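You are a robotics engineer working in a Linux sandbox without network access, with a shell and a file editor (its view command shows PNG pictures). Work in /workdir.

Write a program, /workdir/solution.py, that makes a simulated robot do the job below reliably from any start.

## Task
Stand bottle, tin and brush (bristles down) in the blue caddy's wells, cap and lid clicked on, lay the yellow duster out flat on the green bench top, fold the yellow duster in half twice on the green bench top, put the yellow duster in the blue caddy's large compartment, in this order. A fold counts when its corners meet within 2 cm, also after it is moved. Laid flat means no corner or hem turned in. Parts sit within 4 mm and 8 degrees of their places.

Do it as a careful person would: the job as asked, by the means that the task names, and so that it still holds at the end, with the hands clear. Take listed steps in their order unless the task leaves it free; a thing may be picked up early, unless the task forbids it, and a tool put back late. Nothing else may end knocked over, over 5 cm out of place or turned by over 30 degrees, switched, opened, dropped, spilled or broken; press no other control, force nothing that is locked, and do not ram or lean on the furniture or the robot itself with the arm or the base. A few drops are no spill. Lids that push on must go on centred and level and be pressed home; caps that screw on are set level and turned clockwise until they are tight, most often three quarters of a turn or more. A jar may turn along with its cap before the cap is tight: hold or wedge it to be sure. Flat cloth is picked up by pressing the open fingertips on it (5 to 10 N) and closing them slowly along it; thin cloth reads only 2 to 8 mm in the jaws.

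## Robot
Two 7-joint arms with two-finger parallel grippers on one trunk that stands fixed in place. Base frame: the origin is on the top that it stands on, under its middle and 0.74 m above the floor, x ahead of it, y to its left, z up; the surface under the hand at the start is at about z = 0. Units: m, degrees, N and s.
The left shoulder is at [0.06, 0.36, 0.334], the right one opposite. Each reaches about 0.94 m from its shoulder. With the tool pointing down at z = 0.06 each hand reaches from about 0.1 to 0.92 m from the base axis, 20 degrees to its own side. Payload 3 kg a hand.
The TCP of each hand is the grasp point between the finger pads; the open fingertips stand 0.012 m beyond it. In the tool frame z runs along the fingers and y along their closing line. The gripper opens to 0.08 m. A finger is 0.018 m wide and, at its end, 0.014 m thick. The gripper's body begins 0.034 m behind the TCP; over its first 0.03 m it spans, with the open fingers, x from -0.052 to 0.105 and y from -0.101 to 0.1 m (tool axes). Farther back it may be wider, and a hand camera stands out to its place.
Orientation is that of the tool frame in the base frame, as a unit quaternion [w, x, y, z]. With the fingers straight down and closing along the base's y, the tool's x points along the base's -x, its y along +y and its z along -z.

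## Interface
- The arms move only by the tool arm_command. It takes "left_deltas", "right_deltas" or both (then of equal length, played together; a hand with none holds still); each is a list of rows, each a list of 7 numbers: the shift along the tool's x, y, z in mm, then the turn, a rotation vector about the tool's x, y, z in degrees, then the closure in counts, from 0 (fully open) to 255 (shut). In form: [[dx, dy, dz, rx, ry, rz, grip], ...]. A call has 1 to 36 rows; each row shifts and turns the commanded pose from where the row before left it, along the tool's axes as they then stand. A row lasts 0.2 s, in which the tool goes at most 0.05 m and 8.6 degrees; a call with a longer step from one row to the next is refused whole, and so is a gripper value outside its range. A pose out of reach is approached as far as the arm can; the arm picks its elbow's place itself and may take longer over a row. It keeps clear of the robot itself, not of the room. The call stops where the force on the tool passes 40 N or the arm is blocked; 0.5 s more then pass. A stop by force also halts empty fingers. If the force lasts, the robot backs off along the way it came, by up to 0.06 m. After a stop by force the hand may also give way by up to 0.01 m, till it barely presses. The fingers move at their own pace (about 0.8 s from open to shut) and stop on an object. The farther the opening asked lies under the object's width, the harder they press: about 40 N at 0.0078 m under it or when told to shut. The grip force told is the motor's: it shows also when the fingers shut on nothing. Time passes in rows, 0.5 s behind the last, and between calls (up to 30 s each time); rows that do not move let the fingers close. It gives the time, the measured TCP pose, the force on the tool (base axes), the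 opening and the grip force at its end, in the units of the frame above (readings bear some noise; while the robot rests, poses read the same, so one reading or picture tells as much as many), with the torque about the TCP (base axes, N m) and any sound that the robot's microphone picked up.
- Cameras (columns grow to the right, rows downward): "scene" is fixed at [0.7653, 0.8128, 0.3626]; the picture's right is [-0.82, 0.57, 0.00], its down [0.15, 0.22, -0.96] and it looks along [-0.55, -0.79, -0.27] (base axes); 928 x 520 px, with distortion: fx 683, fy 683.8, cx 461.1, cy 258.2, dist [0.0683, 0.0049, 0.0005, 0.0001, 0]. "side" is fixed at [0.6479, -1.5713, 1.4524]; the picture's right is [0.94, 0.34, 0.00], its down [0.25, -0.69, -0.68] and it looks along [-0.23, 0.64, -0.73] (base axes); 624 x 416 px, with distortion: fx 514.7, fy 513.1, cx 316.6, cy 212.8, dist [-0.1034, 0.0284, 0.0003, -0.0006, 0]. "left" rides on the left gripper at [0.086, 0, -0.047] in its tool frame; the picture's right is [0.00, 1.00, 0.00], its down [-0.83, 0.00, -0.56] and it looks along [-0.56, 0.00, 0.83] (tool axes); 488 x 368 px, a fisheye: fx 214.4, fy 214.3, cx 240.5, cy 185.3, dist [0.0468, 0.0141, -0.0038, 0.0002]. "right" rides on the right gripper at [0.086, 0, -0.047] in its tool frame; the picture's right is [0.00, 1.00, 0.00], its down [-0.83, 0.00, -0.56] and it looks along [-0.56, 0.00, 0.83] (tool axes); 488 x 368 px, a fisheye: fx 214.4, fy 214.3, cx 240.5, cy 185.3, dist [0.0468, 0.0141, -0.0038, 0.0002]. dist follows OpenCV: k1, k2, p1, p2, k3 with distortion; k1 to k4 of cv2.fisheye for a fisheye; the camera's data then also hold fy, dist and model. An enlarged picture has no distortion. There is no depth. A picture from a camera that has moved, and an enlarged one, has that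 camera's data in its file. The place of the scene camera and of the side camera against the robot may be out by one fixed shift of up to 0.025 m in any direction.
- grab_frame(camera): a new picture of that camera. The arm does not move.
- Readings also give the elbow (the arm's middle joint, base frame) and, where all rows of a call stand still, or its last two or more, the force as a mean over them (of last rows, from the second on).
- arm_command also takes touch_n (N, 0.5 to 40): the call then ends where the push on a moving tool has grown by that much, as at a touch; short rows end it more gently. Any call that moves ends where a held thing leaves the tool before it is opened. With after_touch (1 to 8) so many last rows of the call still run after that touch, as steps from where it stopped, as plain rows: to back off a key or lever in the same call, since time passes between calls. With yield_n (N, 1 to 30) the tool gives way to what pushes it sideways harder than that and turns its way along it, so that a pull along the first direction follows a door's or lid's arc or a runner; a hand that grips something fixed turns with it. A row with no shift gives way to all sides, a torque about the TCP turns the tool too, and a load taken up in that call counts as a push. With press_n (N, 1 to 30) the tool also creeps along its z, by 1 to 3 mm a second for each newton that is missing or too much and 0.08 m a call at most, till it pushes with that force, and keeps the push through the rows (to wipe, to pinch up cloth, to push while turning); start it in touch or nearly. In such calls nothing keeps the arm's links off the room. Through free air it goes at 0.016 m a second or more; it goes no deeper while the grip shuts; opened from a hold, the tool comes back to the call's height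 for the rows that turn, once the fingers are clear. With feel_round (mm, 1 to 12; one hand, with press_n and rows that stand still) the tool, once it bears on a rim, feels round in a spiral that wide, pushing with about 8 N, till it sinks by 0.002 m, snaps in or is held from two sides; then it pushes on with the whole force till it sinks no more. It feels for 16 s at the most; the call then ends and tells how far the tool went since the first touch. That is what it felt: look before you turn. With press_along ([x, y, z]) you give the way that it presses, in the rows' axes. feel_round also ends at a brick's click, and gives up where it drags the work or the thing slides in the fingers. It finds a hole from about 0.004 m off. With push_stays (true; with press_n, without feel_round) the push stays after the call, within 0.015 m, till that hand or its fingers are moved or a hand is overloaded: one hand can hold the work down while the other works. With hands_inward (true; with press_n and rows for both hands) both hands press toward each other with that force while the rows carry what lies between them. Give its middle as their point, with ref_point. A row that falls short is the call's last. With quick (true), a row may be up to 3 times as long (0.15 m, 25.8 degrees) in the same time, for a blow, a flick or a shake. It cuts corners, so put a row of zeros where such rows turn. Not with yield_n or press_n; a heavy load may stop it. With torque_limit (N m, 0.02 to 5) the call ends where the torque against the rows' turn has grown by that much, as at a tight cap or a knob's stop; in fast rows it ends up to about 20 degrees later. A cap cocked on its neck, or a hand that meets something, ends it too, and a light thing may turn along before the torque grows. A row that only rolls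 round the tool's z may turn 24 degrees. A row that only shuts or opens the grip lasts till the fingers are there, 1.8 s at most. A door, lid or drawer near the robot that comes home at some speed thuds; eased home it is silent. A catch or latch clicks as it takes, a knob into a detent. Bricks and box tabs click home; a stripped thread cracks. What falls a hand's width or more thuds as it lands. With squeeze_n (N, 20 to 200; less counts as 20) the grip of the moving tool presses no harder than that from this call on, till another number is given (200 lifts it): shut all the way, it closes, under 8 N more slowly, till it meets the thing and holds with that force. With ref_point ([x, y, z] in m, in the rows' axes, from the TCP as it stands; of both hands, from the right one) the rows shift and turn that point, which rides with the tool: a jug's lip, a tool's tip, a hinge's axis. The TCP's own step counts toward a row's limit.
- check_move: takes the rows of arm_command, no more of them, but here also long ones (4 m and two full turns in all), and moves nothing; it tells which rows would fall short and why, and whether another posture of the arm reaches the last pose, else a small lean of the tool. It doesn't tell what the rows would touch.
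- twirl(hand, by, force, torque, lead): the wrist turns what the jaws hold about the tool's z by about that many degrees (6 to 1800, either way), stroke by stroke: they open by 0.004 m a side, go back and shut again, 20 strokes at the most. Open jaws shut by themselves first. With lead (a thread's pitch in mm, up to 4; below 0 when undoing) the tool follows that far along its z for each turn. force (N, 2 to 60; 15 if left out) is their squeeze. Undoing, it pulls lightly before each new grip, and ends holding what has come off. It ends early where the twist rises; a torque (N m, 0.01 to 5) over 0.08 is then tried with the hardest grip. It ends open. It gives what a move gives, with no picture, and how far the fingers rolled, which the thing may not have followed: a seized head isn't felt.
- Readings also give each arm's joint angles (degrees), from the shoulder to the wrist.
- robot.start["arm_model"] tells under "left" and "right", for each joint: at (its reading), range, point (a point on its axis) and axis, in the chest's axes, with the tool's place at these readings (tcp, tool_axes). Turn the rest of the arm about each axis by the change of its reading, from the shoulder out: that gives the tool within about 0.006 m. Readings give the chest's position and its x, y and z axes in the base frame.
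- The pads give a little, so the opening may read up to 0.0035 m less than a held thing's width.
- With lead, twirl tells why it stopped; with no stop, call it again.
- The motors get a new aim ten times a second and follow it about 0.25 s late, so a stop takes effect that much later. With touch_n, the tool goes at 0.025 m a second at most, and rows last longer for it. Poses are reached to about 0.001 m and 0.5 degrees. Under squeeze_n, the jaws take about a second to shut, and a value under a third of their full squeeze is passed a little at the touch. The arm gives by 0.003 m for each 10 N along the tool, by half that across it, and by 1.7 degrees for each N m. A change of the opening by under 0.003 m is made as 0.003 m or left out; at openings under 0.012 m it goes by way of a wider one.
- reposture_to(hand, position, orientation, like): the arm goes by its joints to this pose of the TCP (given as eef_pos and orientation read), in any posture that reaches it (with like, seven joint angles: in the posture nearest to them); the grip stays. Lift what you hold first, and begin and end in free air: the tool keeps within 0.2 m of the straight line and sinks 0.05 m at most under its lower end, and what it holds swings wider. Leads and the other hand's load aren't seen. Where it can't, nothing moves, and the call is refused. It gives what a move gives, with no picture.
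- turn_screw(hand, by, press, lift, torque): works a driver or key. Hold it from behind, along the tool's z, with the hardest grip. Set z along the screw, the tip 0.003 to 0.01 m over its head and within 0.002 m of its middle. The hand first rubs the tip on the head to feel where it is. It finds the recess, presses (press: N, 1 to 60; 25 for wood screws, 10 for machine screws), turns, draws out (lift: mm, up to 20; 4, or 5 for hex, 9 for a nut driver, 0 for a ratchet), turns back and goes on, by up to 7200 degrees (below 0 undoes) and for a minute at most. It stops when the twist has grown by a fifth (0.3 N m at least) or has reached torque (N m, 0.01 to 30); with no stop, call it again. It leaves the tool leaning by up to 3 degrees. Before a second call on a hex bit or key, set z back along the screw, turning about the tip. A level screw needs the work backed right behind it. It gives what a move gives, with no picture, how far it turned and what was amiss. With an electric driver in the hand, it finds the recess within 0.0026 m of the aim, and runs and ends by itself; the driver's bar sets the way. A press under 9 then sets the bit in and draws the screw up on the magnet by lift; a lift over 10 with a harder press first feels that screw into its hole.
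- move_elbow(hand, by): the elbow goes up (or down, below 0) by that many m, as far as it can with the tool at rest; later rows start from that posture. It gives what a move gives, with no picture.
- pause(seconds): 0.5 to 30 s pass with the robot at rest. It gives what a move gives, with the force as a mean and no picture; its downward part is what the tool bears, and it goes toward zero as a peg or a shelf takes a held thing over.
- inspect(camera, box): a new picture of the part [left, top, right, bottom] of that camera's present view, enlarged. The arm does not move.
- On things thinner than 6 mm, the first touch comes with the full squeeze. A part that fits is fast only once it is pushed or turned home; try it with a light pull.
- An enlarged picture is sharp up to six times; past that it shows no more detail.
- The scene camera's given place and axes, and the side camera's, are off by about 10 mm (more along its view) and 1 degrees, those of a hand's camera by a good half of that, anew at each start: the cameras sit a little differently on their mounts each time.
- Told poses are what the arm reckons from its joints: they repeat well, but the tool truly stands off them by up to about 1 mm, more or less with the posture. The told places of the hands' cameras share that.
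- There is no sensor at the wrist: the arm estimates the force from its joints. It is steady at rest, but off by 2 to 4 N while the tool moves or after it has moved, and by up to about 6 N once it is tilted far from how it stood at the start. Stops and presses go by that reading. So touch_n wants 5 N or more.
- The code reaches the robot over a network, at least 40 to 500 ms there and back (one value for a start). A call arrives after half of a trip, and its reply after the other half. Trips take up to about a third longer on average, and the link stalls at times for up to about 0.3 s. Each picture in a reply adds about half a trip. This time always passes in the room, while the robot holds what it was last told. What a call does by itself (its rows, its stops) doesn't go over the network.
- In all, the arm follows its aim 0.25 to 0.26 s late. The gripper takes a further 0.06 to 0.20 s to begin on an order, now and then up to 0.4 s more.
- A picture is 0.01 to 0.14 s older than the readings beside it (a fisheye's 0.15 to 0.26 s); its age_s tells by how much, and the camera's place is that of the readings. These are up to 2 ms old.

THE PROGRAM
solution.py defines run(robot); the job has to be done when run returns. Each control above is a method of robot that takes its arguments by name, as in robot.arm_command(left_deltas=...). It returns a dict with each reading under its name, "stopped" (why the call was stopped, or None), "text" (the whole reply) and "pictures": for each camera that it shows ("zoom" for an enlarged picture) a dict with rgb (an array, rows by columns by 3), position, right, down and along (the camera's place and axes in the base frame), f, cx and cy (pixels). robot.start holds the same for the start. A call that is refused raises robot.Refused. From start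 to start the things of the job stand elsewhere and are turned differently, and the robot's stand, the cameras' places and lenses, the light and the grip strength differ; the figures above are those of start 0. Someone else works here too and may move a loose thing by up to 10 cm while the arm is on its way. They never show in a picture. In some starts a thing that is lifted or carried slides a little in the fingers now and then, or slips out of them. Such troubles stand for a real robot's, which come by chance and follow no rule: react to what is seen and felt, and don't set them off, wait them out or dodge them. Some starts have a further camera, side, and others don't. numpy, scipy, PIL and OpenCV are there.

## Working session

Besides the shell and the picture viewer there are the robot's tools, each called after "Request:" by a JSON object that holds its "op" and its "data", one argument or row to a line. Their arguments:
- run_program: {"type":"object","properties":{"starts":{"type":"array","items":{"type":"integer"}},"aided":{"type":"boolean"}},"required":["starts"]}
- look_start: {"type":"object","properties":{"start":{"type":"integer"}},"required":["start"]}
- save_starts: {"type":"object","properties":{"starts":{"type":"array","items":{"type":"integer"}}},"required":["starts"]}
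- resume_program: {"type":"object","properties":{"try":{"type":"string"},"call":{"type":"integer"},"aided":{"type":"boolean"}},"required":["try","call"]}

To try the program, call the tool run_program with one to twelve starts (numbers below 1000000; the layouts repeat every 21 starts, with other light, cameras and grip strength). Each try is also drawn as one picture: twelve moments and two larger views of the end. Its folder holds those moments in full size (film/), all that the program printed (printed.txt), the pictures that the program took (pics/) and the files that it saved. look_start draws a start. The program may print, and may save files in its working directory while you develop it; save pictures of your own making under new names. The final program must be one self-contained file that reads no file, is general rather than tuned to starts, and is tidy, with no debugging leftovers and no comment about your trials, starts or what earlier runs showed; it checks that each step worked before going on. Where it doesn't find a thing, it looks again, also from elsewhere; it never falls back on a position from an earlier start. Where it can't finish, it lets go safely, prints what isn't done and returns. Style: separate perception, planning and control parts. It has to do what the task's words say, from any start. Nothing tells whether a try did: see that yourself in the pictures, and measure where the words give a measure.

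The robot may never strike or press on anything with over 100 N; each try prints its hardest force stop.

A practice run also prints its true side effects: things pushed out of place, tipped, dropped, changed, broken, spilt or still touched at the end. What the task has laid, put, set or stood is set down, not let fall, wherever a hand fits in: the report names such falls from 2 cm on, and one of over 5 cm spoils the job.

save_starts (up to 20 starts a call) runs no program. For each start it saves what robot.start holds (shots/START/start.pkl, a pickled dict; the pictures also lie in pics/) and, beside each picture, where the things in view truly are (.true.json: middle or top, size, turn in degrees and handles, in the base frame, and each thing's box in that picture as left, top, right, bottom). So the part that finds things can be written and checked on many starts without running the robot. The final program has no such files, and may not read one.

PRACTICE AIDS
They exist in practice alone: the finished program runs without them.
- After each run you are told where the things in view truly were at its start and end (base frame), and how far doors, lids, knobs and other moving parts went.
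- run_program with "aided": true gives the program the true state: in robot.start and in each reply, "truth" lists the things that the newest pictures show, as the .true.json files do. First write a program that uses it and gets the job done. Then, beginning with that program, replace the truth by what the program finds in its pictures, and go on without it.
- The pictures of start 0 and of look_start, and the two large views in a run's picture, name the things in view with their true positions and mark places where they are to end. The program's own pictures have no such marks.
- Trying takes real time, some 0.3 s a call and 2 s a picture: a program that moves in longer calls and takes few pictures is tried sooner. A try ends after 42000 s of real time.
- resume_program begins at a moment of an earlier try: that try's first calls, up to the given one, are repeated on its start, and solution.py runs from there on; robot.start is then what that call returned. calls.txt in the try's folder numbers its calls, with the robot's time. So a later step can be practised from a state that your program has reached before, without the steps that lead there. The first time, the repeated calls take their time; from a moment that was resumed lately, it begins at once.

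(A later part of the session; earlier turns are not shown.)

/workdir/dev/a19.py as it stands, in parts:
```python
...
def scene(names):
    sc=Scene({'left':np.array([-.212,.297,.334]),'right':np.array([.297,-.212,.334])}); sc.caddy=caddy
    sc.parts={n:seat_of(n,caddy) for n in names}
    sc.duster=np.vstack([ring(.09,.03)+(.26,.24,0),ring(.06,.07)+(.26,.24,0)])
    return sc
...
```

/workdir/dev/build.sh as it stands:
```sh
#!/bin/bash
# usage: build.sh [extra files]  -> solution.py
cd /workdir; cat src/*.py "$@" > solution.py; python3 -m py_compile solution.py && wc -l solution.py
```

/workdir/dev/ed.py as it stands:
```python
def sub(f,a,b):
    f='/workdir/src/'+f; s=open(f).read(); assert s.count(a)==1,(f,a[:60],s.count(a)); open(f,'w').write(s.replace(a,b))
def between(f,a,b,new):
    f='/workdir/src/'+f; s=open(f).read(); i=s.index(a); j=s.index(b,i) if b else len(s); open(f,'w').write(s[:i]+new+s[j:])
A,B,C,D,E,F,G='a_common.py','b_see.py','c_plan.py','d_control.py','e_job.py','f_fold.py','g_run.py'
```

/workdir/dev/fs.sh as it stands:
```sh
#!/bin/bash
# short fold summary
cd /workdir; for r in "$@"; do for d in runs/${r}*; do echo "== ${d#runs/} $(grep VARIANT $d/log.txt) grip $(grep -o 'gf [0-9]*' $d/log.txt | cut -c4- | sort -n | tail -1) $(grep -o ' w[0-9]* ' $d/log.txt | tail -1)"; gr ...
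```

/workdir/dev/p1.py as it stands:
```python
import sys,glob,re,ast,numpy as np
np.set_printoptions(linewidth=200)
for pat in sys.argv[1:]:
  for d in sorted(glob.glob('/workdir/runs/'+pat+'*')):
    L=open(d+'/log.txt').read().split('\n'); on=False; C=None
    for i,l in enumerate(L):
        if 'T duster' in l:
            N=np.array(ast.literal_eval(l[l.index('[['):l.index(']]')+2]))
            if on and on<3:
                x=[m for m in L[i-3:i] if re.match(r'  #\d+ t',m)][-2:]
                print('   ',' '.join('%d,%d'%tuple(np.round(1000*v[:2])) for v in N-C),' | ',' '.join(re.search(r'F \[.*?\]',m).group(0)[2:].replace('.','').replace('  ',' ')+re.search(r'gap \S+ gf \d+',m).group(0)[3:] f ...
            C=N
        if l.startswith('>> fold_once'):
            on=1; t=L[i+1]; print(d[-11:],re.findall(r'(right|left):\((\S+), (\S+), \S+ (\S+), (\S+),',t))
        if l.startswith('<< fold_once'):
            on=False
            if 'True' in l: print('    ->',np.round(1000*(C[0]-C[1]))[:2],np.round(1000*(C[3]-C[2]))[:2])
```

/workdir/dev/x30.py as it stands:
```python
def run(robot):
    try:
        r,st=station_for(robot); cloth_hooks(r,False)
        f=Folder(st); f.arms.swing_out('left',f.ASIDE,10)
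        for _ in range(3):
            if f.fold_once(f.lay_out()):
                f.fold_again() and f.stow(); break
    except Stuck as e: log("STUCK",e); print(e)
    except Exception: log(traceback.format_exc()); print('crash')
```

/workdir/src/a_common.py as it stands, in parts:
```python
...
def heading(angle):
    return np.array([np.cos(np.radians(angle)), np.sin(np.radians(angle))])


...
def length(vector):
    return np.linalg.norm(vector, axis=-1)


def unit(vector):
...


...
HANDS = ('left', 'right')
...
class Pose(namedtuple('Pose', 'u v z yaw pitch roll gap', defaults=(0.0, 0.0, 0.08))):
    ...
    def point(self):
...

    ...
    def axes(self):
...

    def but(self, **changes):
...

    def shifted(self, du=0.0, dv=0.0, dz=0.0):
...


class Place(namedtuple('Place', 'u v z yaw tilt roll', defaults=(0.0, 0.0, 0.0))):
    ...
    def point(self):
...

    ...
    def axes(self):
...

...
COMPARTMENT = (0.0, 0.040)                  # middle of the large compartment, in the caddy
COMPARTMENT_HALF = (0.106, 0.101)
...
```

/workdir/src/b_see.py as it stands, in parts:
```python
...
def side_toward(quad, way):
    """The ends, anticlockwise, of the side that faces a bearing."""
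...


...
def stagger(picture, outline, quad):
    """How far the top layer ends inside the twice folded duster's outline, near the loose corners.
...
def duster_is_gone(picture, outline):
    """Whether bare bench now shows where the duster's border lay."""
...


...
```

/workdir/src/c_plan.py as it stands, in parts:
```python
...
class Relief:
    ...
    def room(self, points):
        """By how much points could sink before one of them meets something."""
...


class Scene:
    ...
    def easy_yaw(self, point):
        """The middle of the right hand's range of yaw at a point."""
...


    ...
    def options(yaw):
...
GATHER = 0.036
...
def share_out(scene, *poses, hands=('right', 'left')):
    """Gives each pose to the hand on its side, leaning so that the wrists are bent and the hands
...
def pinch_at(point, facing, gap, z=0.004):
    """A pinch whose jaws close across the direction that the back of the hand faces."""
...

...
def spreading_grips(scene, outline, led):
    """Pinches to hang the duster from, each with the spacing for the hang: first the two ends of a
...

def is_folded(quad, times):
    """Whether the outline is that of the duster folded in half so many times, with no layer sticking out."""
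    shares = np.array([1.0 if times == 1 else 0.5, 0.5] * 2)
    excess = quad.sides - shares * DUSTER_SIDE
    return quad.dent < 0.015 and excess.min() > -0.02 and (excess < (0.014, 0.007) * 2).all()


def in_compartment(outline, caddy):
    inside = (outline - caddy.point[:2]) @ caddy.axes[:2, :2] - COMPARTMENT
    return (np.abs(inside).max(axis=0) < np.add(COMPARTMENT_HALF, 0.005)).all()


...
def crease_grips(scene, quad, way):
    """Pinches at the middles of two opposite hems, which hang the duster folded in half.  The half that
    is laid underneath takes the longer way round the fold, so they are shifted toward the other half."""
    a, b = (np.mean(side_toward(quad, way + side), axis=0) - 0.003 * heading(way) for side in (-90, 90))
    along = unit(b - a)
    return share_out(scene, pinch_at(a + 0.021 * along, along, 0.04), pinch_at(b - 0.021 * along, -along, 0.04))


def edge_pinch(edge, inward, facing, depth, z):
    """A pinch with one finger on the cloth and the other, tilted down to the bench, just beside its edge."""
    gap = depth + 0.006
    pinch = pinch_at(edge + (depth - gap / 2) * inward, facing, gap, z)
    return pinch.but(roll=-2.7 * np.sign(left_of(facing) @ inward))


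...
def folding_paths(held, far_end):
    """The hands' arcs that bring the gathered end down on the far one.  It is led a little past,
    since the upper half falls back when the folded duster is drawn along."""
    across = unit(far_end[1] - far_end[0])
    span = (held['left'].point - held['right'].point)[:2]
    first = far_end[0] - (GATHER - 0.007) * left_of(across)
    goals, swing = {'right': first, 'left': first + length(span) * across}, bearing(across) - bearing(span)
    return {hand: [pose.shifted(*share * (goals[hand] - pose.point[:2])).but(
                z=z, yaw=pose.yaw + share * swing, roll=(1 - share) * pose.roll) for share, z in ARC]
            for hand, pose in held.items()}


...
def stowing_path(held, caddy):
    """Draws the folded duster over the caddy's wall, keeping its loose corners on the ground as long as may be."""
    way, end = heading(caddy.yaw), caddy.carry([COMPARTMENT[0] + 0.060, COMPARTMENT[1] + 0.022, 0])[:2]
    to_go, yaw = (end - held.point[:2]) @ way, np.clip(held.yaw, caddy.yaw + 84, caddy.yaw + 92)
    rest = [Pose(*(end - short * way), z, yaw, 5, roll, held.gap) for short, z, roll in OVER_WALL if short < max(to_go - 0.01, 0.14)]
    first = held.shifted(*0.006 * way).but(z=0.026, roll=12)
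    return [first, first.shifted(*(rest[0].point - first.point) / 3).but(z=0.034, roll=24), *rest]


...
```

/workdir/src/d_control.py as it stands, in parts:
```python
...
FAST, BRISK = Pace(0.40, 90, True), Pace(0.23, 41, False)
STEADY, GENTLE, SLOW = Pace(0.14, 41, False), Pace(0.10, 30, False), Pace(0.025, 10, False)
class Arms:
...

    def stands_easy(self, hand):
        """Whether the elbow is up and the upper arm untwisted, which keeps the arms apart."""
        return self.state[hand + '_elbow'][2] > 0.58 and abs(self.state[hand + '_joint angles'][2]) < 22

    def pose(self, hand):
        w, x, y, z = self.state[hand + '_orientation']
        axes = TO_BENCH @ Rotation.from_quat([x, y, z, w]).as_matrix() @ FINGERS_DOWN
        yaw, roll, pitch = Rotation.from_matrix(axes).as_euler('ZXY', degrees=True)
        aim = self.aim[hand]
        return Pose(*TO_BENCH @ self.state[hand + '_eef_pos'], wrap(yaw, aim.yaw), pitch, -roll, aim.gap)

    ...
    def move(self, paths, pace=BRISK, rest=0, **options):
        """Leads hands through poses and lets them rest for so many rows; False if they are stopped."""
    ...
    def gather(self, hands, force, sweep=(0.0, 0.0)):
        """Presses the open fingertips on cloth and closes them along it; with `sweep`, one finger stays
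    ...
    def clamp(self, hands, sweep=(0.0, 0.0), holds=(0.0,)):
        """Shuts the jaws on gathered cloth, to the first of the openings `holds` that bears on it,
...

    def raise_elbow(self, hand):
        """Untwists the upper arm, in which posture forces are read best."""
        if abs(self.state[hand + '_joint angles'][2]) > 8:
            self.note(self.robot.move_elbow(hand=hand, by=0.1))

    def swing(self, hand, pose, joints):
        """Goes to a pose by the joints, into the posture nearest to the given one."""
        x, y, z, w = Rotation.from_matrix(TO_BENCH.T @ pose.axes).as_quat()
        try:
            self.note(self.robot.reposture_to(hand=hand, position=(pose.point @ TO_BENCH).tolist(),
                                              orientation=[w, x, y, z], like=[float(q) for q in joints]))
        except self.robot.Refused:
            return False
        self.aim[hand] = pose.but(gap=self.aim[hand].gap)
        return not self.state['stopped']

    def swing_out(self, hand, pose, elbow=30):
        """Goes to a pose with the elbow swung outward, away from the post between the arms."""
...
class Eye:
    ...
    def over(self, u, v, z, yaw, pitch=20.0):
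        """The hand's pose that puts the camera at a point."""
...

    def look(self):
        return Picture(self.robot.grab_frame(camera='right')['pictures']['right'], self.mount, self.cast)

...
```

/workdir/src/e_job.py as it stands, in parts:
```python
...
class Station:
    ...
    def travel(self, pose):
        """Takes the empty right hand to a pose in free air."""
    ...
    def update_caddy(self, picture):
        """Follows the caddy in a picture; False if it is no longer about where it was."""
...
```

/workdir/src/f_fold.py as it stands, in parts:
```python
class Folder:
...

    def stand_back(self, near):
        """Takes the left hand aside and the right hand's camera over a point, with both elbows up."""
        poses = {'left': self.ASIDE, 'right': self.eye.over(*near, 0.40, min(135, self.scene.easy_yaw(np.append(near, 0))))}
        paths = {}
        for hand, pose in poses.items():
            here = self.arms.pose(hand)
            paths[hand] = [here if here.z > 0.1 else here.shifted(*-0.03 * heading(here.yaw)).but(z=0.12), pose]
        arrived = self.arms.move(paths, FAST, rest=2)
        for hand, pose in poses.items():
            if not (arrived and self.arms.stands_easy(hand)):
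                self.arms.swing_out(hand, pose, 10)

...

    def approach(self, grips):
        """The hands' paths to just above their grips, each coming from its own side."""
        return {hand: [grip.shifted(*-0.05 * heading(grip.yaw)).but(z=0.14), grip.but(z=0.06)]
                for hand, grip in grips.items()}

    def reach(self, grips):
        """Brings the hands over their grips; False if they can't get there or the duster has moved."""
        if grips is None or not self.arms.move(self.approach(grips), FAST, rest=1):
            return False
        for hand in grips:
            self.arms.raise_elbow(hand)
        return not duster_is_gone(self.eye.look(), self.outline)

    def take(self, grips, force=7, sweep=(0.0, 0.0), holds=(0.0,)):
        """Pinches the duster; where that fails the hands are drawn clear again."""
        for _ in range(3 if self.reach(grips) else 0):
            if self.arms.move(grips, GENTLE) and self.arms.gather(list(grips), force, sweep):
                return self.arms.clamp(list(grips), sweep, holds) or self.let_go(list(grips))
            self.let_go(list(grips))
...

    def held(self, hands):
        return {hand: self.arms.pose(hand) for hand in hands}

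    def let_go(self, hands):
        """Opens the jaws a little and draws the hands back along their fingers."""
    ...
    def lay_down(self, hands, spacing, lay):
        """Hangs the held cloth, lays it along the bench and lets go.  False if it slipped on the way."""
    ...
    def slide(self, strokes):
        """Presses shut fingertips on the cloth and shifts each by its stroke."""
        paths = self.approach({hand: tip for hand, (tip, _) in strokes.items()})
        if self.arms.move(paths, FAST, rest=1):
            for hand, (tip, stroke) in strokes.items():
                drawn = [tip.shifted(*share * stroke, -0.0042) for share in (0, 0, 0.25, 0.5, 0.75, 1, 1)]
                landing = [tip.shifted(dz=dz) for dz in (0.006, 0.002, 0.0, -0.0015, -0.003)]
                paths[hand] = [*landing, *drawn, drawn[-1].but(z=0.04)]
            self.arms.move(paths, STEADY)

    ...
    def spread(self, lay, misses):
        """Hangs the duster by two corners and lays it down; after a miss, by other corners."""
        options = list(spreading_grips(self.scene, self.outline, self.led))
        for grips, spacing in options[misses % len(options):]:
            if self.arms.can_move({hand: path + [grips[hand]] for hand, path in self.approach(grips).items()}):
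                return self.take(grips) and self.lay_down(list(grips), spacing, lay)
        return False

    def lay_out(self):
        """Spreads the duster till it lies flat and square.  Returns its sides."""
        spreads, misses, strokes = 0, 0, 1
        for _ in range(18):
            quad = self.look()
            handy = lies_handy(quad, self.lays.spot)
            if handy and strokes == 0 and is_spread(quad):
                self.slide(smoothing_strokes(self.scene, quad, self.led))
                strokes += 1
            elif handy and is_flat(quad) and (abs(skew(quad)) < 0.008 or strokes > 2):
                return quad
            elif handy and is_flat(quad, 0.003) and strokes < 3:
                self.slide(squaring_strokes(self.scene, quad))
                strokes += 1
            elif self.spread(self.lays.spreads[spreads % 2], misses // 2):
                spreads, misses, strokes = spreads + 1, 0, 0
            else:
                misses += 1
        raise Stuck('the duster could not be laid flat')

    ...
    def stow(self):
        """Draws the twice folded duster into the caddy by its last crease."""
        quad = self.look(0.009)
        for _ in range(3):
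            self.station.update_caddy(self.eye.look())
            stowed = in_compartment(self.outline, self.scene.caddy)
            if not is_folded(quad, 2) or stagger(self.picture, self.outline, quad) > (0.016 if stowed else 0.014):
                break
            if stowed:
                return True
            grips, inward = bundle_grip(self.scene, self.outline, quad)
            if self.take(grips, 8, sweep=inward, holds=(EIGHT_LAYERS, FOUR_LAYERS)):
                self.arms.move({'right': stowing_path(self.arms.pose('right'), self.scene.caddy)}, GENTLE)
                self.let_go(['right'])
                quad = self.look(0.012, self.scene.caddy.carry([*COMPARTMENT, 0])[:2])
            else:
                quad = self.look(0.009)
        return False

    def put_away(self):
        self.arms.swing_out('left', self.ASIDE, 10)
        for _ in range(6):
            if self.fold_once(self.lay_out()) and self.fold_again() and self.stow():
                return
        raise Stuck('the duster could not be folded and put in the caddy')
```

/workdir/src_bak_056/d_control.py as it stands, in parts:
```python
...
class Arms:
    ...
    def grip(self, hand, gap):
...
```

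```bash
cd /workdir; grep -n "can_move\|stands_easy\|swing_out" src/*.py | cut -c1-150
cat > dev/e97.py <<'EOF'
from ed import *
between(D,"    def raise_elbow","    def swing(self","")
between(D,"    def stands_easy","    def pose(self","")
between(F,"    def stand_back","    def look(self",'''    def stand_back(self, near):
        """Takes the left hand aside and the right hand's camera over a point."""
        low = {hand: pose.shifted(*-0.03 * heading(pose.yaw)).but(z=0.13) for hand, pose in self.held(HANDS).items() if pose.z < 0.11}
        if low:
            self.arms.move(low, FAST)
        if length(self.arms.pose('left').point - self.ASIDE.point) > 0.01:
            self.arms.swing_out('left', self.ASIDE, 10)
        self.station.travel(self.eye.over(*near, 0.40, min(135, self.scene.easy_yaw(np.append(near, 0)))))

''')
between(F,"    def approach(self","    def held(self",'''    def approach(self, grips):
        """Brings the hands over their grips, each from its own side.  The upper arms stay untwisted, in which
        posture forces are read best, unless the left elbow has to swing out to make room."""
        close = len(grips) == 2 and length(grips['left'].point - grips['right'].point) < 0.2
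        return all(self.arms.swing_out(hand, grips[hand].shifted(*-0.04 * heading(grips[hand].yaw)).but(z=0.14), elbow)
                   for hand, elbow in (('right', 0), ('left', 45 if close else 5)) if hand in grips
                   ) and self.arms.move({hand: grip.but(z=0.06) for hand, grip in grips.items()}, BRISK, rest=2)

    def take(self, grips, force=7, sweep=(0.0, 0.0), holds=(0.0,)):
        """Pinches the duster, if it still lies where it was seen; where that fails the hands are drawn clear again."""
        ready = grips is not None and self.approach(grips) and not duster_is_gone(self.eye.look(), self.outline)
        for _ in range(3 if ready else 0):
            if self.arms.move(grips, GENTLE) and self.arms.gather(list(grips), force, sweep):
                return self.arms.clamp(list(grips), sweep, holds) or self.let_go(list(grips))
            self.let_go(list(grips))
        return False

''')
sub(F,'''        paths = self.approach({hand: tip for hand, (tip, _) in strokes.items()})
        if self.arms.move(paths, FAST, rest=1):
''','''        paths = {}
        if self.approach({hand: tip for hand, (tip, _) in strokes.items()}):
''')
between(F,"        options = list(spreading_grips","    def lay_out",'''        options = list(spreading_grips(self.scene, self.outline, self.led))
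        grips, spacing = options[misses % len(options)]
        return self.take(grips) and self.lay_down(list(grips), spacing, lay)

''')
between(F,"        quad = self.look(0.009)\n        for _","            grips, inward",'''        quad = self.look(0.009)
        for attempt in range(4):
            self.station.update_caddy(self.eye.look())
            neat = is_folded(quad, 2) and stagger(self.picture, self.outline, quad) < 0.016
            if in_compartment(self.outline, self.scene.caddy):
                return neat
            if not (neat or attempt and is_folded(quad, 2, 0.01)):
                break
''')
sub(F,"        self.arms.swing_out('left', self.ASIDE, 10)\n        for _ in range(6)","        for _ in range(6)")
sub(C,"def is_folded(quad, times):","def is_folded(quad, times, slack=0.0):")
sub(C,"quad.dent < 0.015 and excess.min() > -0.02 and (excess < (0.014, 0.007) * 2).all()","quad.dent < 0.015 + slack and excess.min() > -0.02 - slack and (excess - slack < (0.014, 0.007) * 2).all()")
sub(C,'''    inside = (outline - caddy.point[:2]) @ caddy.axes[:2, :2] - COMPARTMENT
    return (np.abs(inside).max(axis=0) < np.add(COMPARTMENT_HALF, 0.005)).all()''','''    """Whether the duster is inside the compartment, and off the wall that it was drawn over."""
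    inside = (outline - caddy.point[:2]) @ caddy.axes[:2, :2] - COMPARTMENT
    return (np.abs(inside).max(axis=0) < np.add(COMPARTMENT_HALF, 0.005)).all() and inside[:, 0].min() > 0.005 - COMPARTMENT_HALF[0]''')
sub(C,"max(to_go - 0.01, 0.14)","max(to_go - 0.01, 0.01)")
sub(C,"COMPARTMENT[0] + 0.060","COMPARTMENT[0] + 0.064")
sub(C,"(GATHER - 0.007) * left_of","(GATHER - 0.002) * left_of")
between(C,'    """Pinches at the middles of two','def edge_pinch','''    """Pinches at the middles of two opposite hems, which hang the duster folded in half."""
    a, b = (np.mean(side_toward(quad, way + side), axis=0) for side in (-90, 90))
    along = unit(b - a)
    return share_out(scene, pinch_at(a + 0.021 * along, along, 0.037), pinch_at(b - 0.021 * along, -along, 0.037))


''')
EOF
cd dev; python3 e97.py; cd ..; sed -i 's/; f.arms.swing_out(.left.,f.ASIDE,10)//' dev/x30.py; bash dev/build.sh dev/hook.py dev/clothhook.py dev/x30.py; grep -n "stands_easy" src/*.py
```

```text
src/d_control.py:32:    def stands_easy(self, hand):
src/d_control.py:81:    def can_move(self, paths):
src/d_control.py:132:    def swing_out(self, hand, pose, elbow=30):
src/e_job.py:33:        return self.go(path, FAST, rest=1) or (self.arms.swing_out('right', path[0]) and self.go(pose, rest=1))
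src/e_job.py:41:            self.arms.swing_out('right', Pose(u, max(v, 0.2) if u < 0.15 else v, 0.17, yaw, -15), 35)
src/e_job.py:192:                          if self.arms.can_move({'right': [grasp.but(z=0.15), self.hover(name, grasp), grasp]})), None)
src/e_job.py:243:                if self.arms.can_move({'right': route + [setting]}):
src/f_fold.py:21:            if not (arrived and self.arms.stands_easy(hand)):
src/f_fold.py:22:                self.arms.swing_out(hand, pose, 10)
src/f_fold.py:112:            if self.arms.can_move({hand: path + [grips[hand]] for hand, path in self.approach(grips).items()}):
src/f_fold.py:191:        self.arms.swing_out('left', self.ASIDE, 10)
1952 solution.py
```

Request:
{"op": "run_program", "data": {
  "starts": [39,41,42,43,46,47,48,49],
  "aided": true
}}

```text
start 39: the program ran to its end; ended at 173 s after 111 calls; force stops 1, the hardest at 40 N; side effects: none; picture: runs/097_start39/film.png
truly, at the start (base frame, m): spray bottle middle [0.033, 0.167, 0.051], turned 137.0 degrees; polish tin middle [0.116, 0.205, 0.025], turned 137.0 degrees; grille brush middle [0.217, 0.311, 0.025], turned 137.0 degrees; teal cap middle [0.091, 0.126, 0.02], turned 137.0 degrees; red lid middle [0.171, 0.263, 0.014], turned 137.0 degrees; yellow duster middle [0.354, -0.015, 0.019], its own corners [[0.332, -0.123, 0.001], [0.287, -0.022, 0.001], [0.302, -0.011, 0.013], [0.46, -0.025, 0.001]], 25% lying open; green bench top top [0.247, -0.177, 0.0], turned 135.0 degrees; blue caddy's large compartment top [0.636, -0.24, 0.004], turned 135.0 degrees; blue caddy middle [0.608, -0.269, 0.013], turned 135.0 degrees
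truly, at the end (base frame, m): spray bottle middle [0.033, 0.167, 0.051], turned 137.0 degrees; polish tin middle [0.116, 0.205, 0.025], turned 137.0 degrees; grille brush middle [0.217, 0.311, 0.025], turned 137.0 degrees; teal cap middle [0.091, 0.126, 0.02], turned 137.0 degrees; red lid middle [0.171, 0.263, 0.014], turned 137.0 degrees; yellow duster middle [0.638, -0.252, 0.007], its own corners [[0.547, -0.236, 0.012], [0.541, -0.229, 0.012], [0.537, -0.233, 0.008], [0.541, -0.235, 0.007]], 27% lying open; green bench top top [0.247, -0.177, 0.0], turned 135.0 degrees; blue caddy's large compartment top [0.636, -0.24, 0.004], turned 135.0 degrees; blue caddy middle [0.608, -0.269, 0.013], turned 135.0 degrees; reader module middle [0.607, -0.383, -0.172], turned 135.0 degrees; panel kit board middle [0.405, -0.238, -0.186], turned 135.0 degrees; care kit board middle [0.137, 0.227, 0.004], turned 137.0 degrees; lens ring middle [0.674, -0.45, -0.181], turned 135.0 degrees; camera module middle [0.525, -0.465, -0.169], turned 135.0 degrees

start 41: the program ran to its end; ended at 127 s after 68 calls; force stops 0; side effects: none; picture: runs/097_start41/film.png
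truly, at the start (base frame, m): spray bottle middle [0.026, 0.184, 0.051], turned 130.0 degrees; polish tin middle [0.113, 0.212, 0.025], turned 130.0 degrees; grille brush middle [0.225, 0.305, 0.025], turned 130.0 degrees; teal cap middle [0.079, 0.136, 0.02], turned 130.0 degrees; red lid middle [0.174, 0.263, 0.014], turned 130.0 degrees; yellow duster middle [0.354, -0.015, 0.019], its own corners [[0.332, -0.123, 0.001], [0.287, -0.022, 0.001], [0.302, -0.011, 0.013], [0.46, -0.025, 0.001]], 25% lying open; green bench top top [0.248, -0.177, 0.0], turned 135.0 degrees; blue caddy's large compartment top [0.636, -0.24, 0.004], turned 135.0 degrees; blue caddy middle [0.608, -0.269, 0.013], turned 135.0 degrees; care kit board middle [0.136, 0.231, 0.004], turned 130.0 degrees
truly, at the end (base frame, m): spray bottle middle [0.026, 0.184, 0.051], turned 130.0 degrees; polish tin middle [0.113, 0.212, 0.025], turned 130.0 degrees; grille brush middle [0.225, 0.305, 0.025], turned 130.0 degrees; teal cap middle [0.079, 0.136, 0.02], turned 130.0 degrees; red lid middle [0.174, 0.263, 0.014], turned 130.0 degrees; yellow duster middle [0.414, -0.045, 0.003], its own corners [[0.48, -0.2, 0.004], [0.463, -0.192, 0.003], [0.26, 0.026, 0.001], [0.265, 0.004, 0.012]], 51% lying open; green bench top top [0.248, -0.177, 0.0], turned 135.0 degrees; blue caddy's large compartment top [0.636, -0.24, 0.004], turned 135.0 degrees; care kit board middle [0.136, 0.231, 0.004], turned 130.0 degrees

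start 42: the program ran to its end; ended at 210 s after 107 calls; force stops 0; side effects: none; picture: runs/097_start42/film.png
truly, at the start (base frame, m): spray bottle middle [0.041, 0.16, 0.051], turned 134.0 degrees; polish tin middle [0.127, 0.194, 0.025], turned 134.0 degrees; grille brush middle [0.231, 0.296, 0.025], turned 134.0 degrees; teal cap middle [0.098, 0.116, 0.02], turned 134.0 degrees; red lid middle [0.184, 0.25, 0.014], turned 134.0 degrees; yellow duster middle [0.354, -0.015, 0.019], its own corners [[0.332, -0.123, 0.001], [0.287, -0.022, 0.001], [0.302, -0.011, 0.013], [0.46, -0.025, 0.001]], 25% lying open; green bench top top [0.248, -0.177, 0.0], turned 135.0 degrees; blue caddy's large compartment top [0.636, -0.24, 0.004], turned 135.0 degrees; blue caddy middle [0.608, -0.269, 0.013], turned 135.0 degrees
truly, at the end (base frame, m): spray bottle middle [0.041, 0.16, 0.051], turned 134.0 degrees; polish tin middle [0.127, 0.194, 0.025], turned 134.0 degrees; grille brush middle [0.231, 0.296, 0.025], turned 134.0 degrees; teal cap middle [0.098, 0.116, 0.02], turned 134.0 degrees; red lid middle [0.184, 0.25, 0.014], turned 134.0 degrees; yellow duster middle [0.638, -0.25, 0.008], its own corners [[0.548, -0.238, 0.012], [0.541, -0.23, 0.02], [0.537, -0.232, 0.008], [0.54, -0.233, 0.006]], 26% lying open; green bench top top [0.248, -0.177, 0.0], turned 135.0 degrees; blue caddy's large compartment top [0.637, -0.241, 0.004], turned 135.0 degrees; blue caddy middle [0.608, -0.269, 0.013], turned 135.0 degrees; care kit board middle [0.148, 0.215, 0.004], turned 134.0 degrees

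start 43: the program ran to its end; ended at 174 s after 106 calls; force stops 0; side effects: none; picture: runs/097_start43/film.png
truly, at the start (base frame, m): spray bottle middle [0.016, 0.139, 0.051], turned 134.0 degrees; polish tin middle [0.102, 0.173, 0.025], turned 134.0 degrees; grille brush middle [0.207, 0.274, 0.025], turned 134.0 degrees; teal cap middle [0.073, 0.095, 0.02], turned 134.0 degrees; red lid middle [0.16, 0.228, 0.014], turned 134.0 degrees; yellow duster middle [0.354, -0.015, 0.019], its own corners [[0.332, -0.123, 0.001], [0.287, -0.022, 0.001], [0.302, -0.011, 0.013], [0.46, -0.025, 0.001]], 25% lying open; green bench top top [0.248, -0.177, 0.0], turned 135.0 degrees; blue caddy's large compartment top [0.636, -0.24, 0.004], turned 135.0 degrees; blue caddy middle [0.608, -0.269, 0.013], turned 135.0 degrees
truly, at the end (base frame, m): spray bottle middle [0.016, 0.139, 0.051], turned 134.0 degrees; polish tin middle [0.102, 0.173, 0.025], turned 134.0 degrees; grille brush middle [0.207, 0.274, 0.025], turned 134.0 degrees; teal cap middle [0.073, 0.095, 0.02], turned 134.0 degrees; red lid middle [0.16, 0.228, 0.014], turned 134.0 degrees; yellow duster middle [0.634, -0.248, 0.008], its own corners [[0.54, -0.236, 0.015], [0.537, -0.225, 0.011], [0.533, -0.231, 0.009], [0.535, -0.232, 0.007]], 26% lying open; green bench top top [0.248, -0.177, 0.0], turned 135.0 degrees; blue caddy's large compartment top [0.646, -0.252, 0.004], turned 133.0 degrees; blue caddy middle [0.616, -0.28, 0.013], turned 133.0 degrees; care kit board middle [0.124, 0.194, 0.004], turned 134.0 degrees

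start 46: the program ran to its end; ended at 244 s after 120 calls; force stops 0; side effects: none; picture: runs/097_start46/film.png
truly, at the start (base frame, m): spray bottle middle [0.025, 0.181, 0.051], turned 133.0 degrees; polish tin middle [0.111, 0.212, 0.025], turned 133.0 degrees; grille brush middle [0.219, 0.311, 0.025], turned 133.0 degrees; teal cap middle [0.081, 0.135, 0.02], turned 133.0 degrees; red lid middle [0.17, 0.267, 0.014], turned 133.0 degrees; yellow duster middle [0.354, -0.015, 0.019], its own corners [[0.332, -0.123, 0.001], [0.287, -0.022, 0.001], [0.302, -0.011, 0.013], [0.46, -0.025, 0.001]], 25% lying open; green bench top top [0.248, -0.177, 0.0], turned 135.0 degrees; blue caddy's large compartment top [0.636, -0.24, 0.004], turned 135.0 degrees; blue caddy middle [0.608, -0.269, 0.013], turned 135.0 degrees
truly, at the end (base frame, m): spray bottle middle [0.025, 0.18, 0.051], turned 133.0 degrees; polish tin middle [0.111, 0.212, 0.025], turned 133.0 degrees; grille brush middle [0.219, 0.311, 0.025], turned 133.0 degrees; teal cap middle [0.081, 0.135, 0.02], turned 133.0 degrees; red lid middle [0.17, 0.267, 0.014], turned 133.0 degrees; yellow duster middle [0.638, -0.249, 0.013], its own corners [[0.551, -0.243, 0.009], [0.547, -0.229, 0.011], [0.542, -0.232, 0.003], [0.546, -0.234, 0.001]], 22% lying open; green bench top top [0.248, -0.177, 0.0], turned 135.0 degrees; blue caddy's large compartment top [0.69, -0.335, 0.004], turned 119.0 degrees; blue caddy middle [0.655, -0.354, 0.013], turned 119.0 degrees; care kit board middle [0.133, 0.233, 0.004], turned 133.0 degrees

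start 47: the program ran to its end; ended at 200 s after 129 calls; force stops 1, the hardest at 40 N; side effects: none; picture: runs/097_start47/film.png
truly, at the start (base frame, m): spray bottle middle [0.027, 0.168, 0.051], turned 130.0 degrees; polish tin middle [0.115, 0.195, 0.025], turned 130.0 degrees; grille brush middle [0.227, 0.289, 0.025], turned 130.0 degrees; teal cap middle [0.08, 0.12, 0.02], turned 130.0 degrees; red lid middle [0.176, 0.246, 0.014], turned 130.0 degrees; yellow duster middle [0.354, -0.015, 0.019], its own corners [[0.332, -0.123, 0.001], [0.287, -0.022, 0.001], [0.302, -0.011, 0.013], [0.46, -0.025, 0.001]], 25% lying open; green bench top top [0.248, -0.177, 0.0], turned 135.0 degrees; blue caddy's large compartment top [0.636, -0.24, 0.004], turned 135.0 degrees; blue caddy middle [0.608, -0.269, 0.013], turned 135.0 degrees; care kit board middle [0.138, 0.215, 0.004], turned 130.0 degrees
truly, at the end (base frame, m): spray bottle middle [0.027, 0.168, 0.051], turned 130.0 degrees; polish tin middle [0.115, 0.195, 0.025], turned 130.0 degrees; grille brush middle [0.227, 0.289, 0.025], turned 130.0 degrees; teal cap middle [0.08, 0.12, 0.02], turned 130.0 degrees; red lid middle [0.176, 0.246, 0.014], turned 130.0 degrees; yellow duster middle [0.683, -0.337, 0.008], its own corners [[0.596, -0.301, 0.015], [0.592, -0.294, 0.014], [0.591, -0.295, 0.008], [0.592, -0.297, 0.006]], 26% lying open; green bench top top [0.248, -0.177, 0.0], turned 135.0 degrees; blue caddy's large compartment top [0.689, -0.33, 0.004], turned 120.0 degrees; blue caddy middle [0.655, -0.35, 0.013], turned 120.0 degrees; care kit board middle [0.138, 0.215, 0.004], turned 130.0 degrees; panel kit board middle [0.405, -0.238, -0.186], turned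 135.0 degrees

start 48: the program ran to its end; ended at 207 s after 116 calls; force stops 0; side effects: none; picture: runs/097_start48/film.png
truly, at the start (base frame, m): spray bottle middle [0.029, 0.164, 0.051], turned 136.0 degrees; polish tin middle [0.114, 0.201, 0.025], turned 136.0 degrees; grille brush middle [0.216, 0.305, 0.025], turned 136.0 degrees; teal cap middle [0.087, 0.122, 0.02], turned 136.0 degrees; red lid middle [0.17, 0.258, 0.014], turned 136.0 degrees; yellow duster middle [0.354, -0.015, 0.019], its own corners [[0.332, -0.123, 0.001], [0.287, -0.022, 0.001], [0.302, -0.011, 0.013], [0.46, -0.025, 0.001]], 25% lying open; green bench top top [0.248, -0.177, 0.0], turned 135.0 degrees; blue caddy's large compartment top [0.636, -0.24, 0.004], turned 135.0 degrees; blue caddy middle [0.608, -0.269, 0.013], turned 135.0 degrees; side rail middle [0.476, -0.167, -0.172], turned -45.0 degrees
truly, at the end (base frame, m): spray bottle middle [0.029, 0.164, 0.051], turned 136.0 degrees; polish tin middle [0.114, 0.201, 0.025], turned 136.0 degrees; grille brush middle [0.216, 0.305, 0.025], turned 136.0 degrees; teal cap middle [0.087, 0.122, 0.02], turned 136.0 degrees; red lid middle [0.17, 0.258, 0.014], turned 136.0 degrees; yellow duster middle [0.643, -0.26, 0.008], its own corners [[0.552, -0.264, 0.01], [0.542, -0.251, 0.012], [0.54, -0.261, 0.007], [0.544, -0.26, 0.005]], 25% lying open; green bench top top [0.248, -0.177, 0.0], turned 135.0 degrees; blue caddy's large compartment top [0.636, -0.24, 0.004], turned 135.0 degrees; blue caddy middle [0.608, -0.269, 0.013], turned 135.0 degrees; side rail middle [0.476, -0.167, -0.172], turned -45.0 degrees; side rail middle [0.44, -0.203, -0.172], turned 135.0 degrees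; reader module middle [0.607, -0.383, -0.172], turned 135.0 degrees; panel kit board middle [0.405, -0.238, -0.186], turned 135.0 degrees; care kit board middle [0.135, 0.222, 0.004], turned 136.0 degrees; lens ring middle [0.674, -0.45, -0.181], turned 135.0 degrees; cover nut middle [0.481, -0.286, -0.3], turned 135.0 degrees
truly, parts that move: brown postal box left front ear turns from 90 (shut) to 0 (open) degrees: -0 at the start, -0 to -0 on the way, -0 at the end; brown postal box inner wall turns from 90 (shut) to 0 (open) degrees: 0 at the start, 0 to 0 on the way, 0 at the end; brown postal box wall top turns from 90 (shut) to 0 (open) degrees: -0 at the start, -0 to -0 on the way, -0 at the end; brown postal box front wall turns from 90 (shut) to 0 (open) degrees: -0 at the start, -0 to -0 on the way, -0 at the end

start 49: the program ran to its end; ended at 175 s after 106 calls; force stops 0; side effects: none; picture: runs/097_start49/film.png
truly, at the start (base frame, m): spray bottle middle [0.016, 0.148, 0.051], turned 136.0 degrees; polish tin middle [0.1, 0.184, 0.025], turned 136.0 degrees; grille brush middle [0.203, 0.289, 0.025], turned 136.0 degrees; teal cap middle [0.074, 0.106, 0.02], turned 136.0 degrees; red lid middle [0.156, 0.241, 0.014], turned 136.0 degrees; yellow duster middle [0.354, -0.015, 0.019], its own corners [[0.332, -0.123, 0.001], [0.287, -0.022, 0.001], [0.302, -0.011, 0.013], [0.46, -0.025, 0.001]], 25% lying open; green bench top top [0.248, -0.177, 0.0], turned 135.0 degrees; blue caddy's large compartment top [0.636, -0.24, 0.004], turned 135.0 degrees; blue caddy middle [0.608, -0.269, 0.013], turned 135.0 degrees
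truly, at the end (base frame, m): spray bottle middle [0.016, 0.148, 0.051], turned 136.0 degrees; polish tin middle [0.1, 0.184, 0.025], turned 136.0 degrees; grille brush middle [0.203, 0.289, 0.025], turned 136.0 degrees; teal cap middle [0.074, 0.106, 0.02], turned 136.0 degrees; red lid middle [0.156, 0.241, 0.014], turned 136.0 degrees; yellow duster middle [0.636, -0.249, 0.008], its own corners [[0.544, -0.234, 0.015], [0.537, -0.226, 0.015], [0.537, -0.228, 0.008], [0.54, -0.228, 0.006]], 26% lying open; green bench top top [0.248, -0.177, 0.0], turned 135.0 degrees; blue caddy's large compartment top [0.638, -0.243, 0.004], turned 134.0 degrees; blue caddy middle [0.61, -0.271, 0.013], turned 134.0 degrees; care kit board middle [0.121, 0.206, 0.004], turned 136.0 degrees
```

```bash
cd /workdir; bash dev/fs.sh 097; python3 dev/p1.py 097 | grep -v start | paste - - - | cut -c1-230; grep -c REFUSED runs/097*/log.txt | paste -s
```

```text
== 097_start39  grip 37  w1242 
spread      row 3 (right hand):  40 N 
   C  [[467,413,1],[483,158,1],[188,133,1],[187,410,3]] open 0.89 top 0.024
slide   C  [[465,399,1],[482,109,1],[190,85,1],[175,373,1]] open 0.98 top 0.009
slide   C  [[467,398,1],[485,106,1],[190,85,1],[173,378,1]] open 0.99 top 0.008
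fold_oncefold_again   C  [[472,200,1],[467,192,2],[171,192,6],[177,195,4]] open 0.5 top 0.014
      row 1 (right hand): the held thing left the tool; 
stow   REL  [[3,-2,-3,2],[1,1,-3,1],[3,2,-1,-3]] at [0.177 0.196 0.005] max3 8 max2 7
      row 9 (right hand): the held thing left the tool; 
   REL  [[6,-3,-3,1],[2,3,-3,-2],[2,2,-2,-3]] at [0.548 0.218 0.01 ] max3 11 max2 10
== 097_start41  grip 28  w742 
spread   C  [[474,421,1],[482,139,1],[187,129,1],[192,407,2]] open 0.94 top 0.018
slide   C  [[475,392,1],[480,103,1],[187,92,1],[184,383,1]] open 0.98 top 0.01
slide   C  [[477,390,1],[482,100,1],[187,92,1],[182,388,1]] open 0.99 top 0.009
fold_oncefold_again   C  [[481,198,4],[463,192,3],[165,202,1],[185,190,12]] open 0.51 top 0.02
<< fold_again  False
== 097_start42  grip 40  w1331 
spread   C  [[469,405,1],[493,162,1],[197,127,1],[192,405,1]] open 0.9 top 0.026
slide   C  [[465,398,1],[491,110,1],[198,76,1],[174,368,1]] open 0.98 top 0.009
slide   C  [[467,397,1],[492,107,1],[198,78,1],[172,371,1]] open 0.99 top 0.008
fold_oncefold_again   C  [[472,199,2],[468,192,2],[172,192,7],[175,196,4]] open 0.5 top 0.015
stow   REL  [[4,-4,-1,1],[5,-2,-4,0],[4,6,-4,-6]] at [0.175 0.196 0.007] max3 13 max2 10
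   REL  [[8,-3,-4,-1],[1,2,-2,-1],[1,8,-3,-6]] at [0.548 0.218 0.012] max3 14 max2 13
== 097_start43  grip 41  w1185 
spread   C  [[474,407,1],[491,157,1],[196,128,1],[190,409,3]] open 0.91 top 0.022
slide   C  [[468,393,1],[489,103,1],[197,74,1],[177,367,1]] open 0.98 top 0.009
slide   C  [[470,393,1],[491,101,1],[196,76,1],[175,370,1]] open 0.99 top 0.008
fold_oncefold_again   C  [[472,198,1],[467,193,2],[173,194,7],[176,196,4]] open 0.52 top 0.014
stow   REL  [[2,-3,-2,3],[1,3,-3,0],[5,0,-2,-4]] at [0.177 0.198 0.005] max3 9 max2 6
   REL  [[6,-4,-2,0],[-1,5,-2,-2],[5,1,-1,-3]] at [0.543 0.216 0.01 ] max3 12 max2 11
== 097_start46  grip 31  w1536 
spread   C  [[469,402,1],[489,158,1],[194,129,1],[189,409,3]] open 0.89 top 0.026
slide   C  [[465,394,1],[487,104,1],[194,74,1],[173,367,1]] open 0.98 top 0.008
slide   C  [[466,394,1],[487,101,1],[194,75,1],[171,369,1]] open 0.99 top 0.008
fold_oncefold_again   C  [[472,196,1],[467,192,2],[172,192,7],[175,195,4]] open 0.5 top 0.013
      row 1 (right hand): the held thing left the tool; 
stow   REL  [[2,-2,-2,2],[4,1,-3,-1],[6,6,-5,-6]] at [0.177 0.196 0.007] max3 14 max2 8
   REL  [[8,-4,-4,0],[-1,4,-2,-1],[3,3,-2,-4]] at [0.551 0.217 0.006] max3 13 max2 12
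      row 9 (right hand): the held thing left the tool; 
<< take  False
   REL  [[9,-4,-5,-1],[-3,4,-1,0],[3,5,-3,-5]] at [0.552 0.221 0.006] max3 15 max2 15
<< stow  False
== 097_start47  grip 35  w1452 
spread      row 6 (right hand):  40 N 
   C  [[472,426,6],[462,146,1],[168,165,1],[189,411,4]] open 0.87 top 0.025
spread   C  [[509,358,1],[471,78,1],[190,105,3],[219,387,2]] open 0.93 top 0.016
slide   C  [[510,395,1],[477,105,1],[187,136,1],[219,426,1]] open 0.97 top 0.009
fold_oncefold_again   C  [[471,199,3],[467,195,2],[172,194,5],[177,194,4]] open 0.51 top 0.014
stow   REL  [[2,-4,-1,4],[2,-2,1,-1],[7,2,-4,-5]] at [0.173 0.196 0.006] max3 13 max2 8
   REL  [[3,-4,-2,3],[1,0,1,-2],[4,0,-3,-3]] at [0.545 0.224 0.005] max3 8 max2 7
   REL  [[5,-2,-2,0],[-1,1,0,-1],[4,3,-3,-5]] at [0.629 0.209 0.011] max3 11 max2 8
== 097_start48  grip 27  w1382 
spread   C  [[478,414,2],[478,133,1],[184,129,1],[190,415,1]] open 0.96 top 0.013
slide   C  [[479,390,1],[477,98,1],[184,95,1],[185,388,1]] open 0.98 top 0.009
fold_oncefold_again   C  [[467,197,2],[464,194,2],[170,194,5],[173,202,2]] open 0.5 top 0.021
stow   REL  [[4,-5,-1,1],[4,1,-6,1],[3,2,-1,-3]] at [0.172 0.196 0.004] max3 12 max2 12
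      row 7 (right hand): the held thing left the tool; 
   REL  [[10,-6,-3,-1],[2,2,-5,1],[1,4,-2,-4]] at [0.26  0.201 0.005] max3 17 max2 16
   REL  [[9,-7,-2,0],[2,4,-5,-1],[2,4,-1,-3]] at [0.568 0.202 0.008] max3 17 max2 16
<< stow  False
== 097_start49  grip 26  w1189 
spread   C  [[479,416,1],[470,128,1],[175,134,1],[191,413,3]] open 0.97 top 0.013
slide   C  [[480,383,1],[470,91,1],[176,97,1],[189,387,1]] open 0.97 top 0.009
slide   C  [[482,381,1],[471,88,1],[176,97,1],[186,390,1]] open 1.0 top 0.009
fold_oncefold_again   C  [[472,199,1],[469,193,3],[173,193,8],[175,197,5]] open 0.52 top 0.013
stow   REL  [[4,-4,-1,1],[2,-1,-2,2],[5,4,-3,-5]] at [0.167 0.2   0.006] max3 10 max2 8
     * right hand  row 4 (row 4: the arm would meet the other arm; short by 0.018 m and 0.0 degrees)
   REL  [[7,-4,-2,0],[0,0,-1,1],[4,4,-3,-5]] at [0.543 0.22  0.011] max3 12 max2 11
    3,-8 1,12 -1,10 0,-11  |  [-2 -1 11] 0.0141 gf 0 [-3 -3 6] 0.0143 gf 0	    0,-6 0,9 0,8 0,-6  |  [ 2 -1 5] 0.0022 gf 37 [-3 1 3] 0.0024 gf 16	    -> [5. 8.] [6. 3.]
    2,-7 1,12 -1,12 0,-11  |  [1 0 4] 0.014 gf 1 [-0 -1 6] 0.0143 gf 1	    -1,-8 -4,3 -4,13 0,-6  |  [1 1 6] 0.0032 gf 8 [ 0 -1 6] 0.003 gf 4	    -> [18.  6.] [ 20. -12.]
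    2,-7 0,13 -1,10 1,-11  |  [ 1 -2 6] 0.0144 gf 0 [ 1 -0 8] 0.0144 gf 1	    2,-8 2,6 0,6 2,-6  |  [-0 -1 8] 0.0031 gf 6 [1 1 6] 0.0031 gf 4	    -> [4. 7.] [3. 4.]
    1,-10 0,13 -1,10 1,-11  |  [-2 -0 6] 0.0137 gf 0 [0 0 6] 0.0134 gf 1	    1,-5 0,6 -1,7 0,-8  |  [-2 -1 5] 0.0022 gf 41 [-0 1 6] 0.0022 gf 41	    -> [5. 5.] [3. 2.]
    2,-9 0,13 -2,12 1,-10  |  [-1 0 9] 0.0137 gf 1 [-3 0 6] 0.014 gf 1	    0,-6 0,6 -1,5 0,-6  |  [-0 -0 3] 0.0023 gf 31 [-2 1 4] 0.0023 gf 31	    -> [5. 4.] [3. 3.]
    0,-8 3,13 0,11 -1,-12  |  [-0 0 5] 0.0144 gf 1 [-2 -0 8] 0.0144 gf 0	    -1,-7 2,6 0,6 -2,-5  |  [-1 -1 4] 0.0024 gf 34 [-2 2 4] 0.0021 gf 34	    -> [4. 4.] [5. 0.]
    2,-10 2,13 0,10 0,-12  |  [ 0 1 10] 0.0132 gf 1 [-2 0 7] 0.0142 gf 1	    1,-6 2,8 0,2 1,-8  |  [-0 1 6] 0.002 gf 27 [-2 1 5] 0.0023 gf 27	    -> [3. 3.] [3. 8.]
    0,-8 1,12 1,12 -1,-14  |  [ 0 -1 6] 0.0151 gf 0 [-1 -1 8] 0.0142 gf 1	    0,-7 2,6 -1,3 0,-3  |  [0 1 3] 0.0023 gf 26 [-1 -0 6] 0.0023 gf 26	    -> [3. 6.] [2. 4.]
runs/097_start39/log.txt:0	runs/097_start41/log.txt:0	runs/097_start42/log.txt:0	runs/097_start43/log.txt:0	runs/097_start46/log.txt:0	runs/097_start47/log.txt:0	runs/097_start48/log.txt:0	runs/097_start49/log.txt:0
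```

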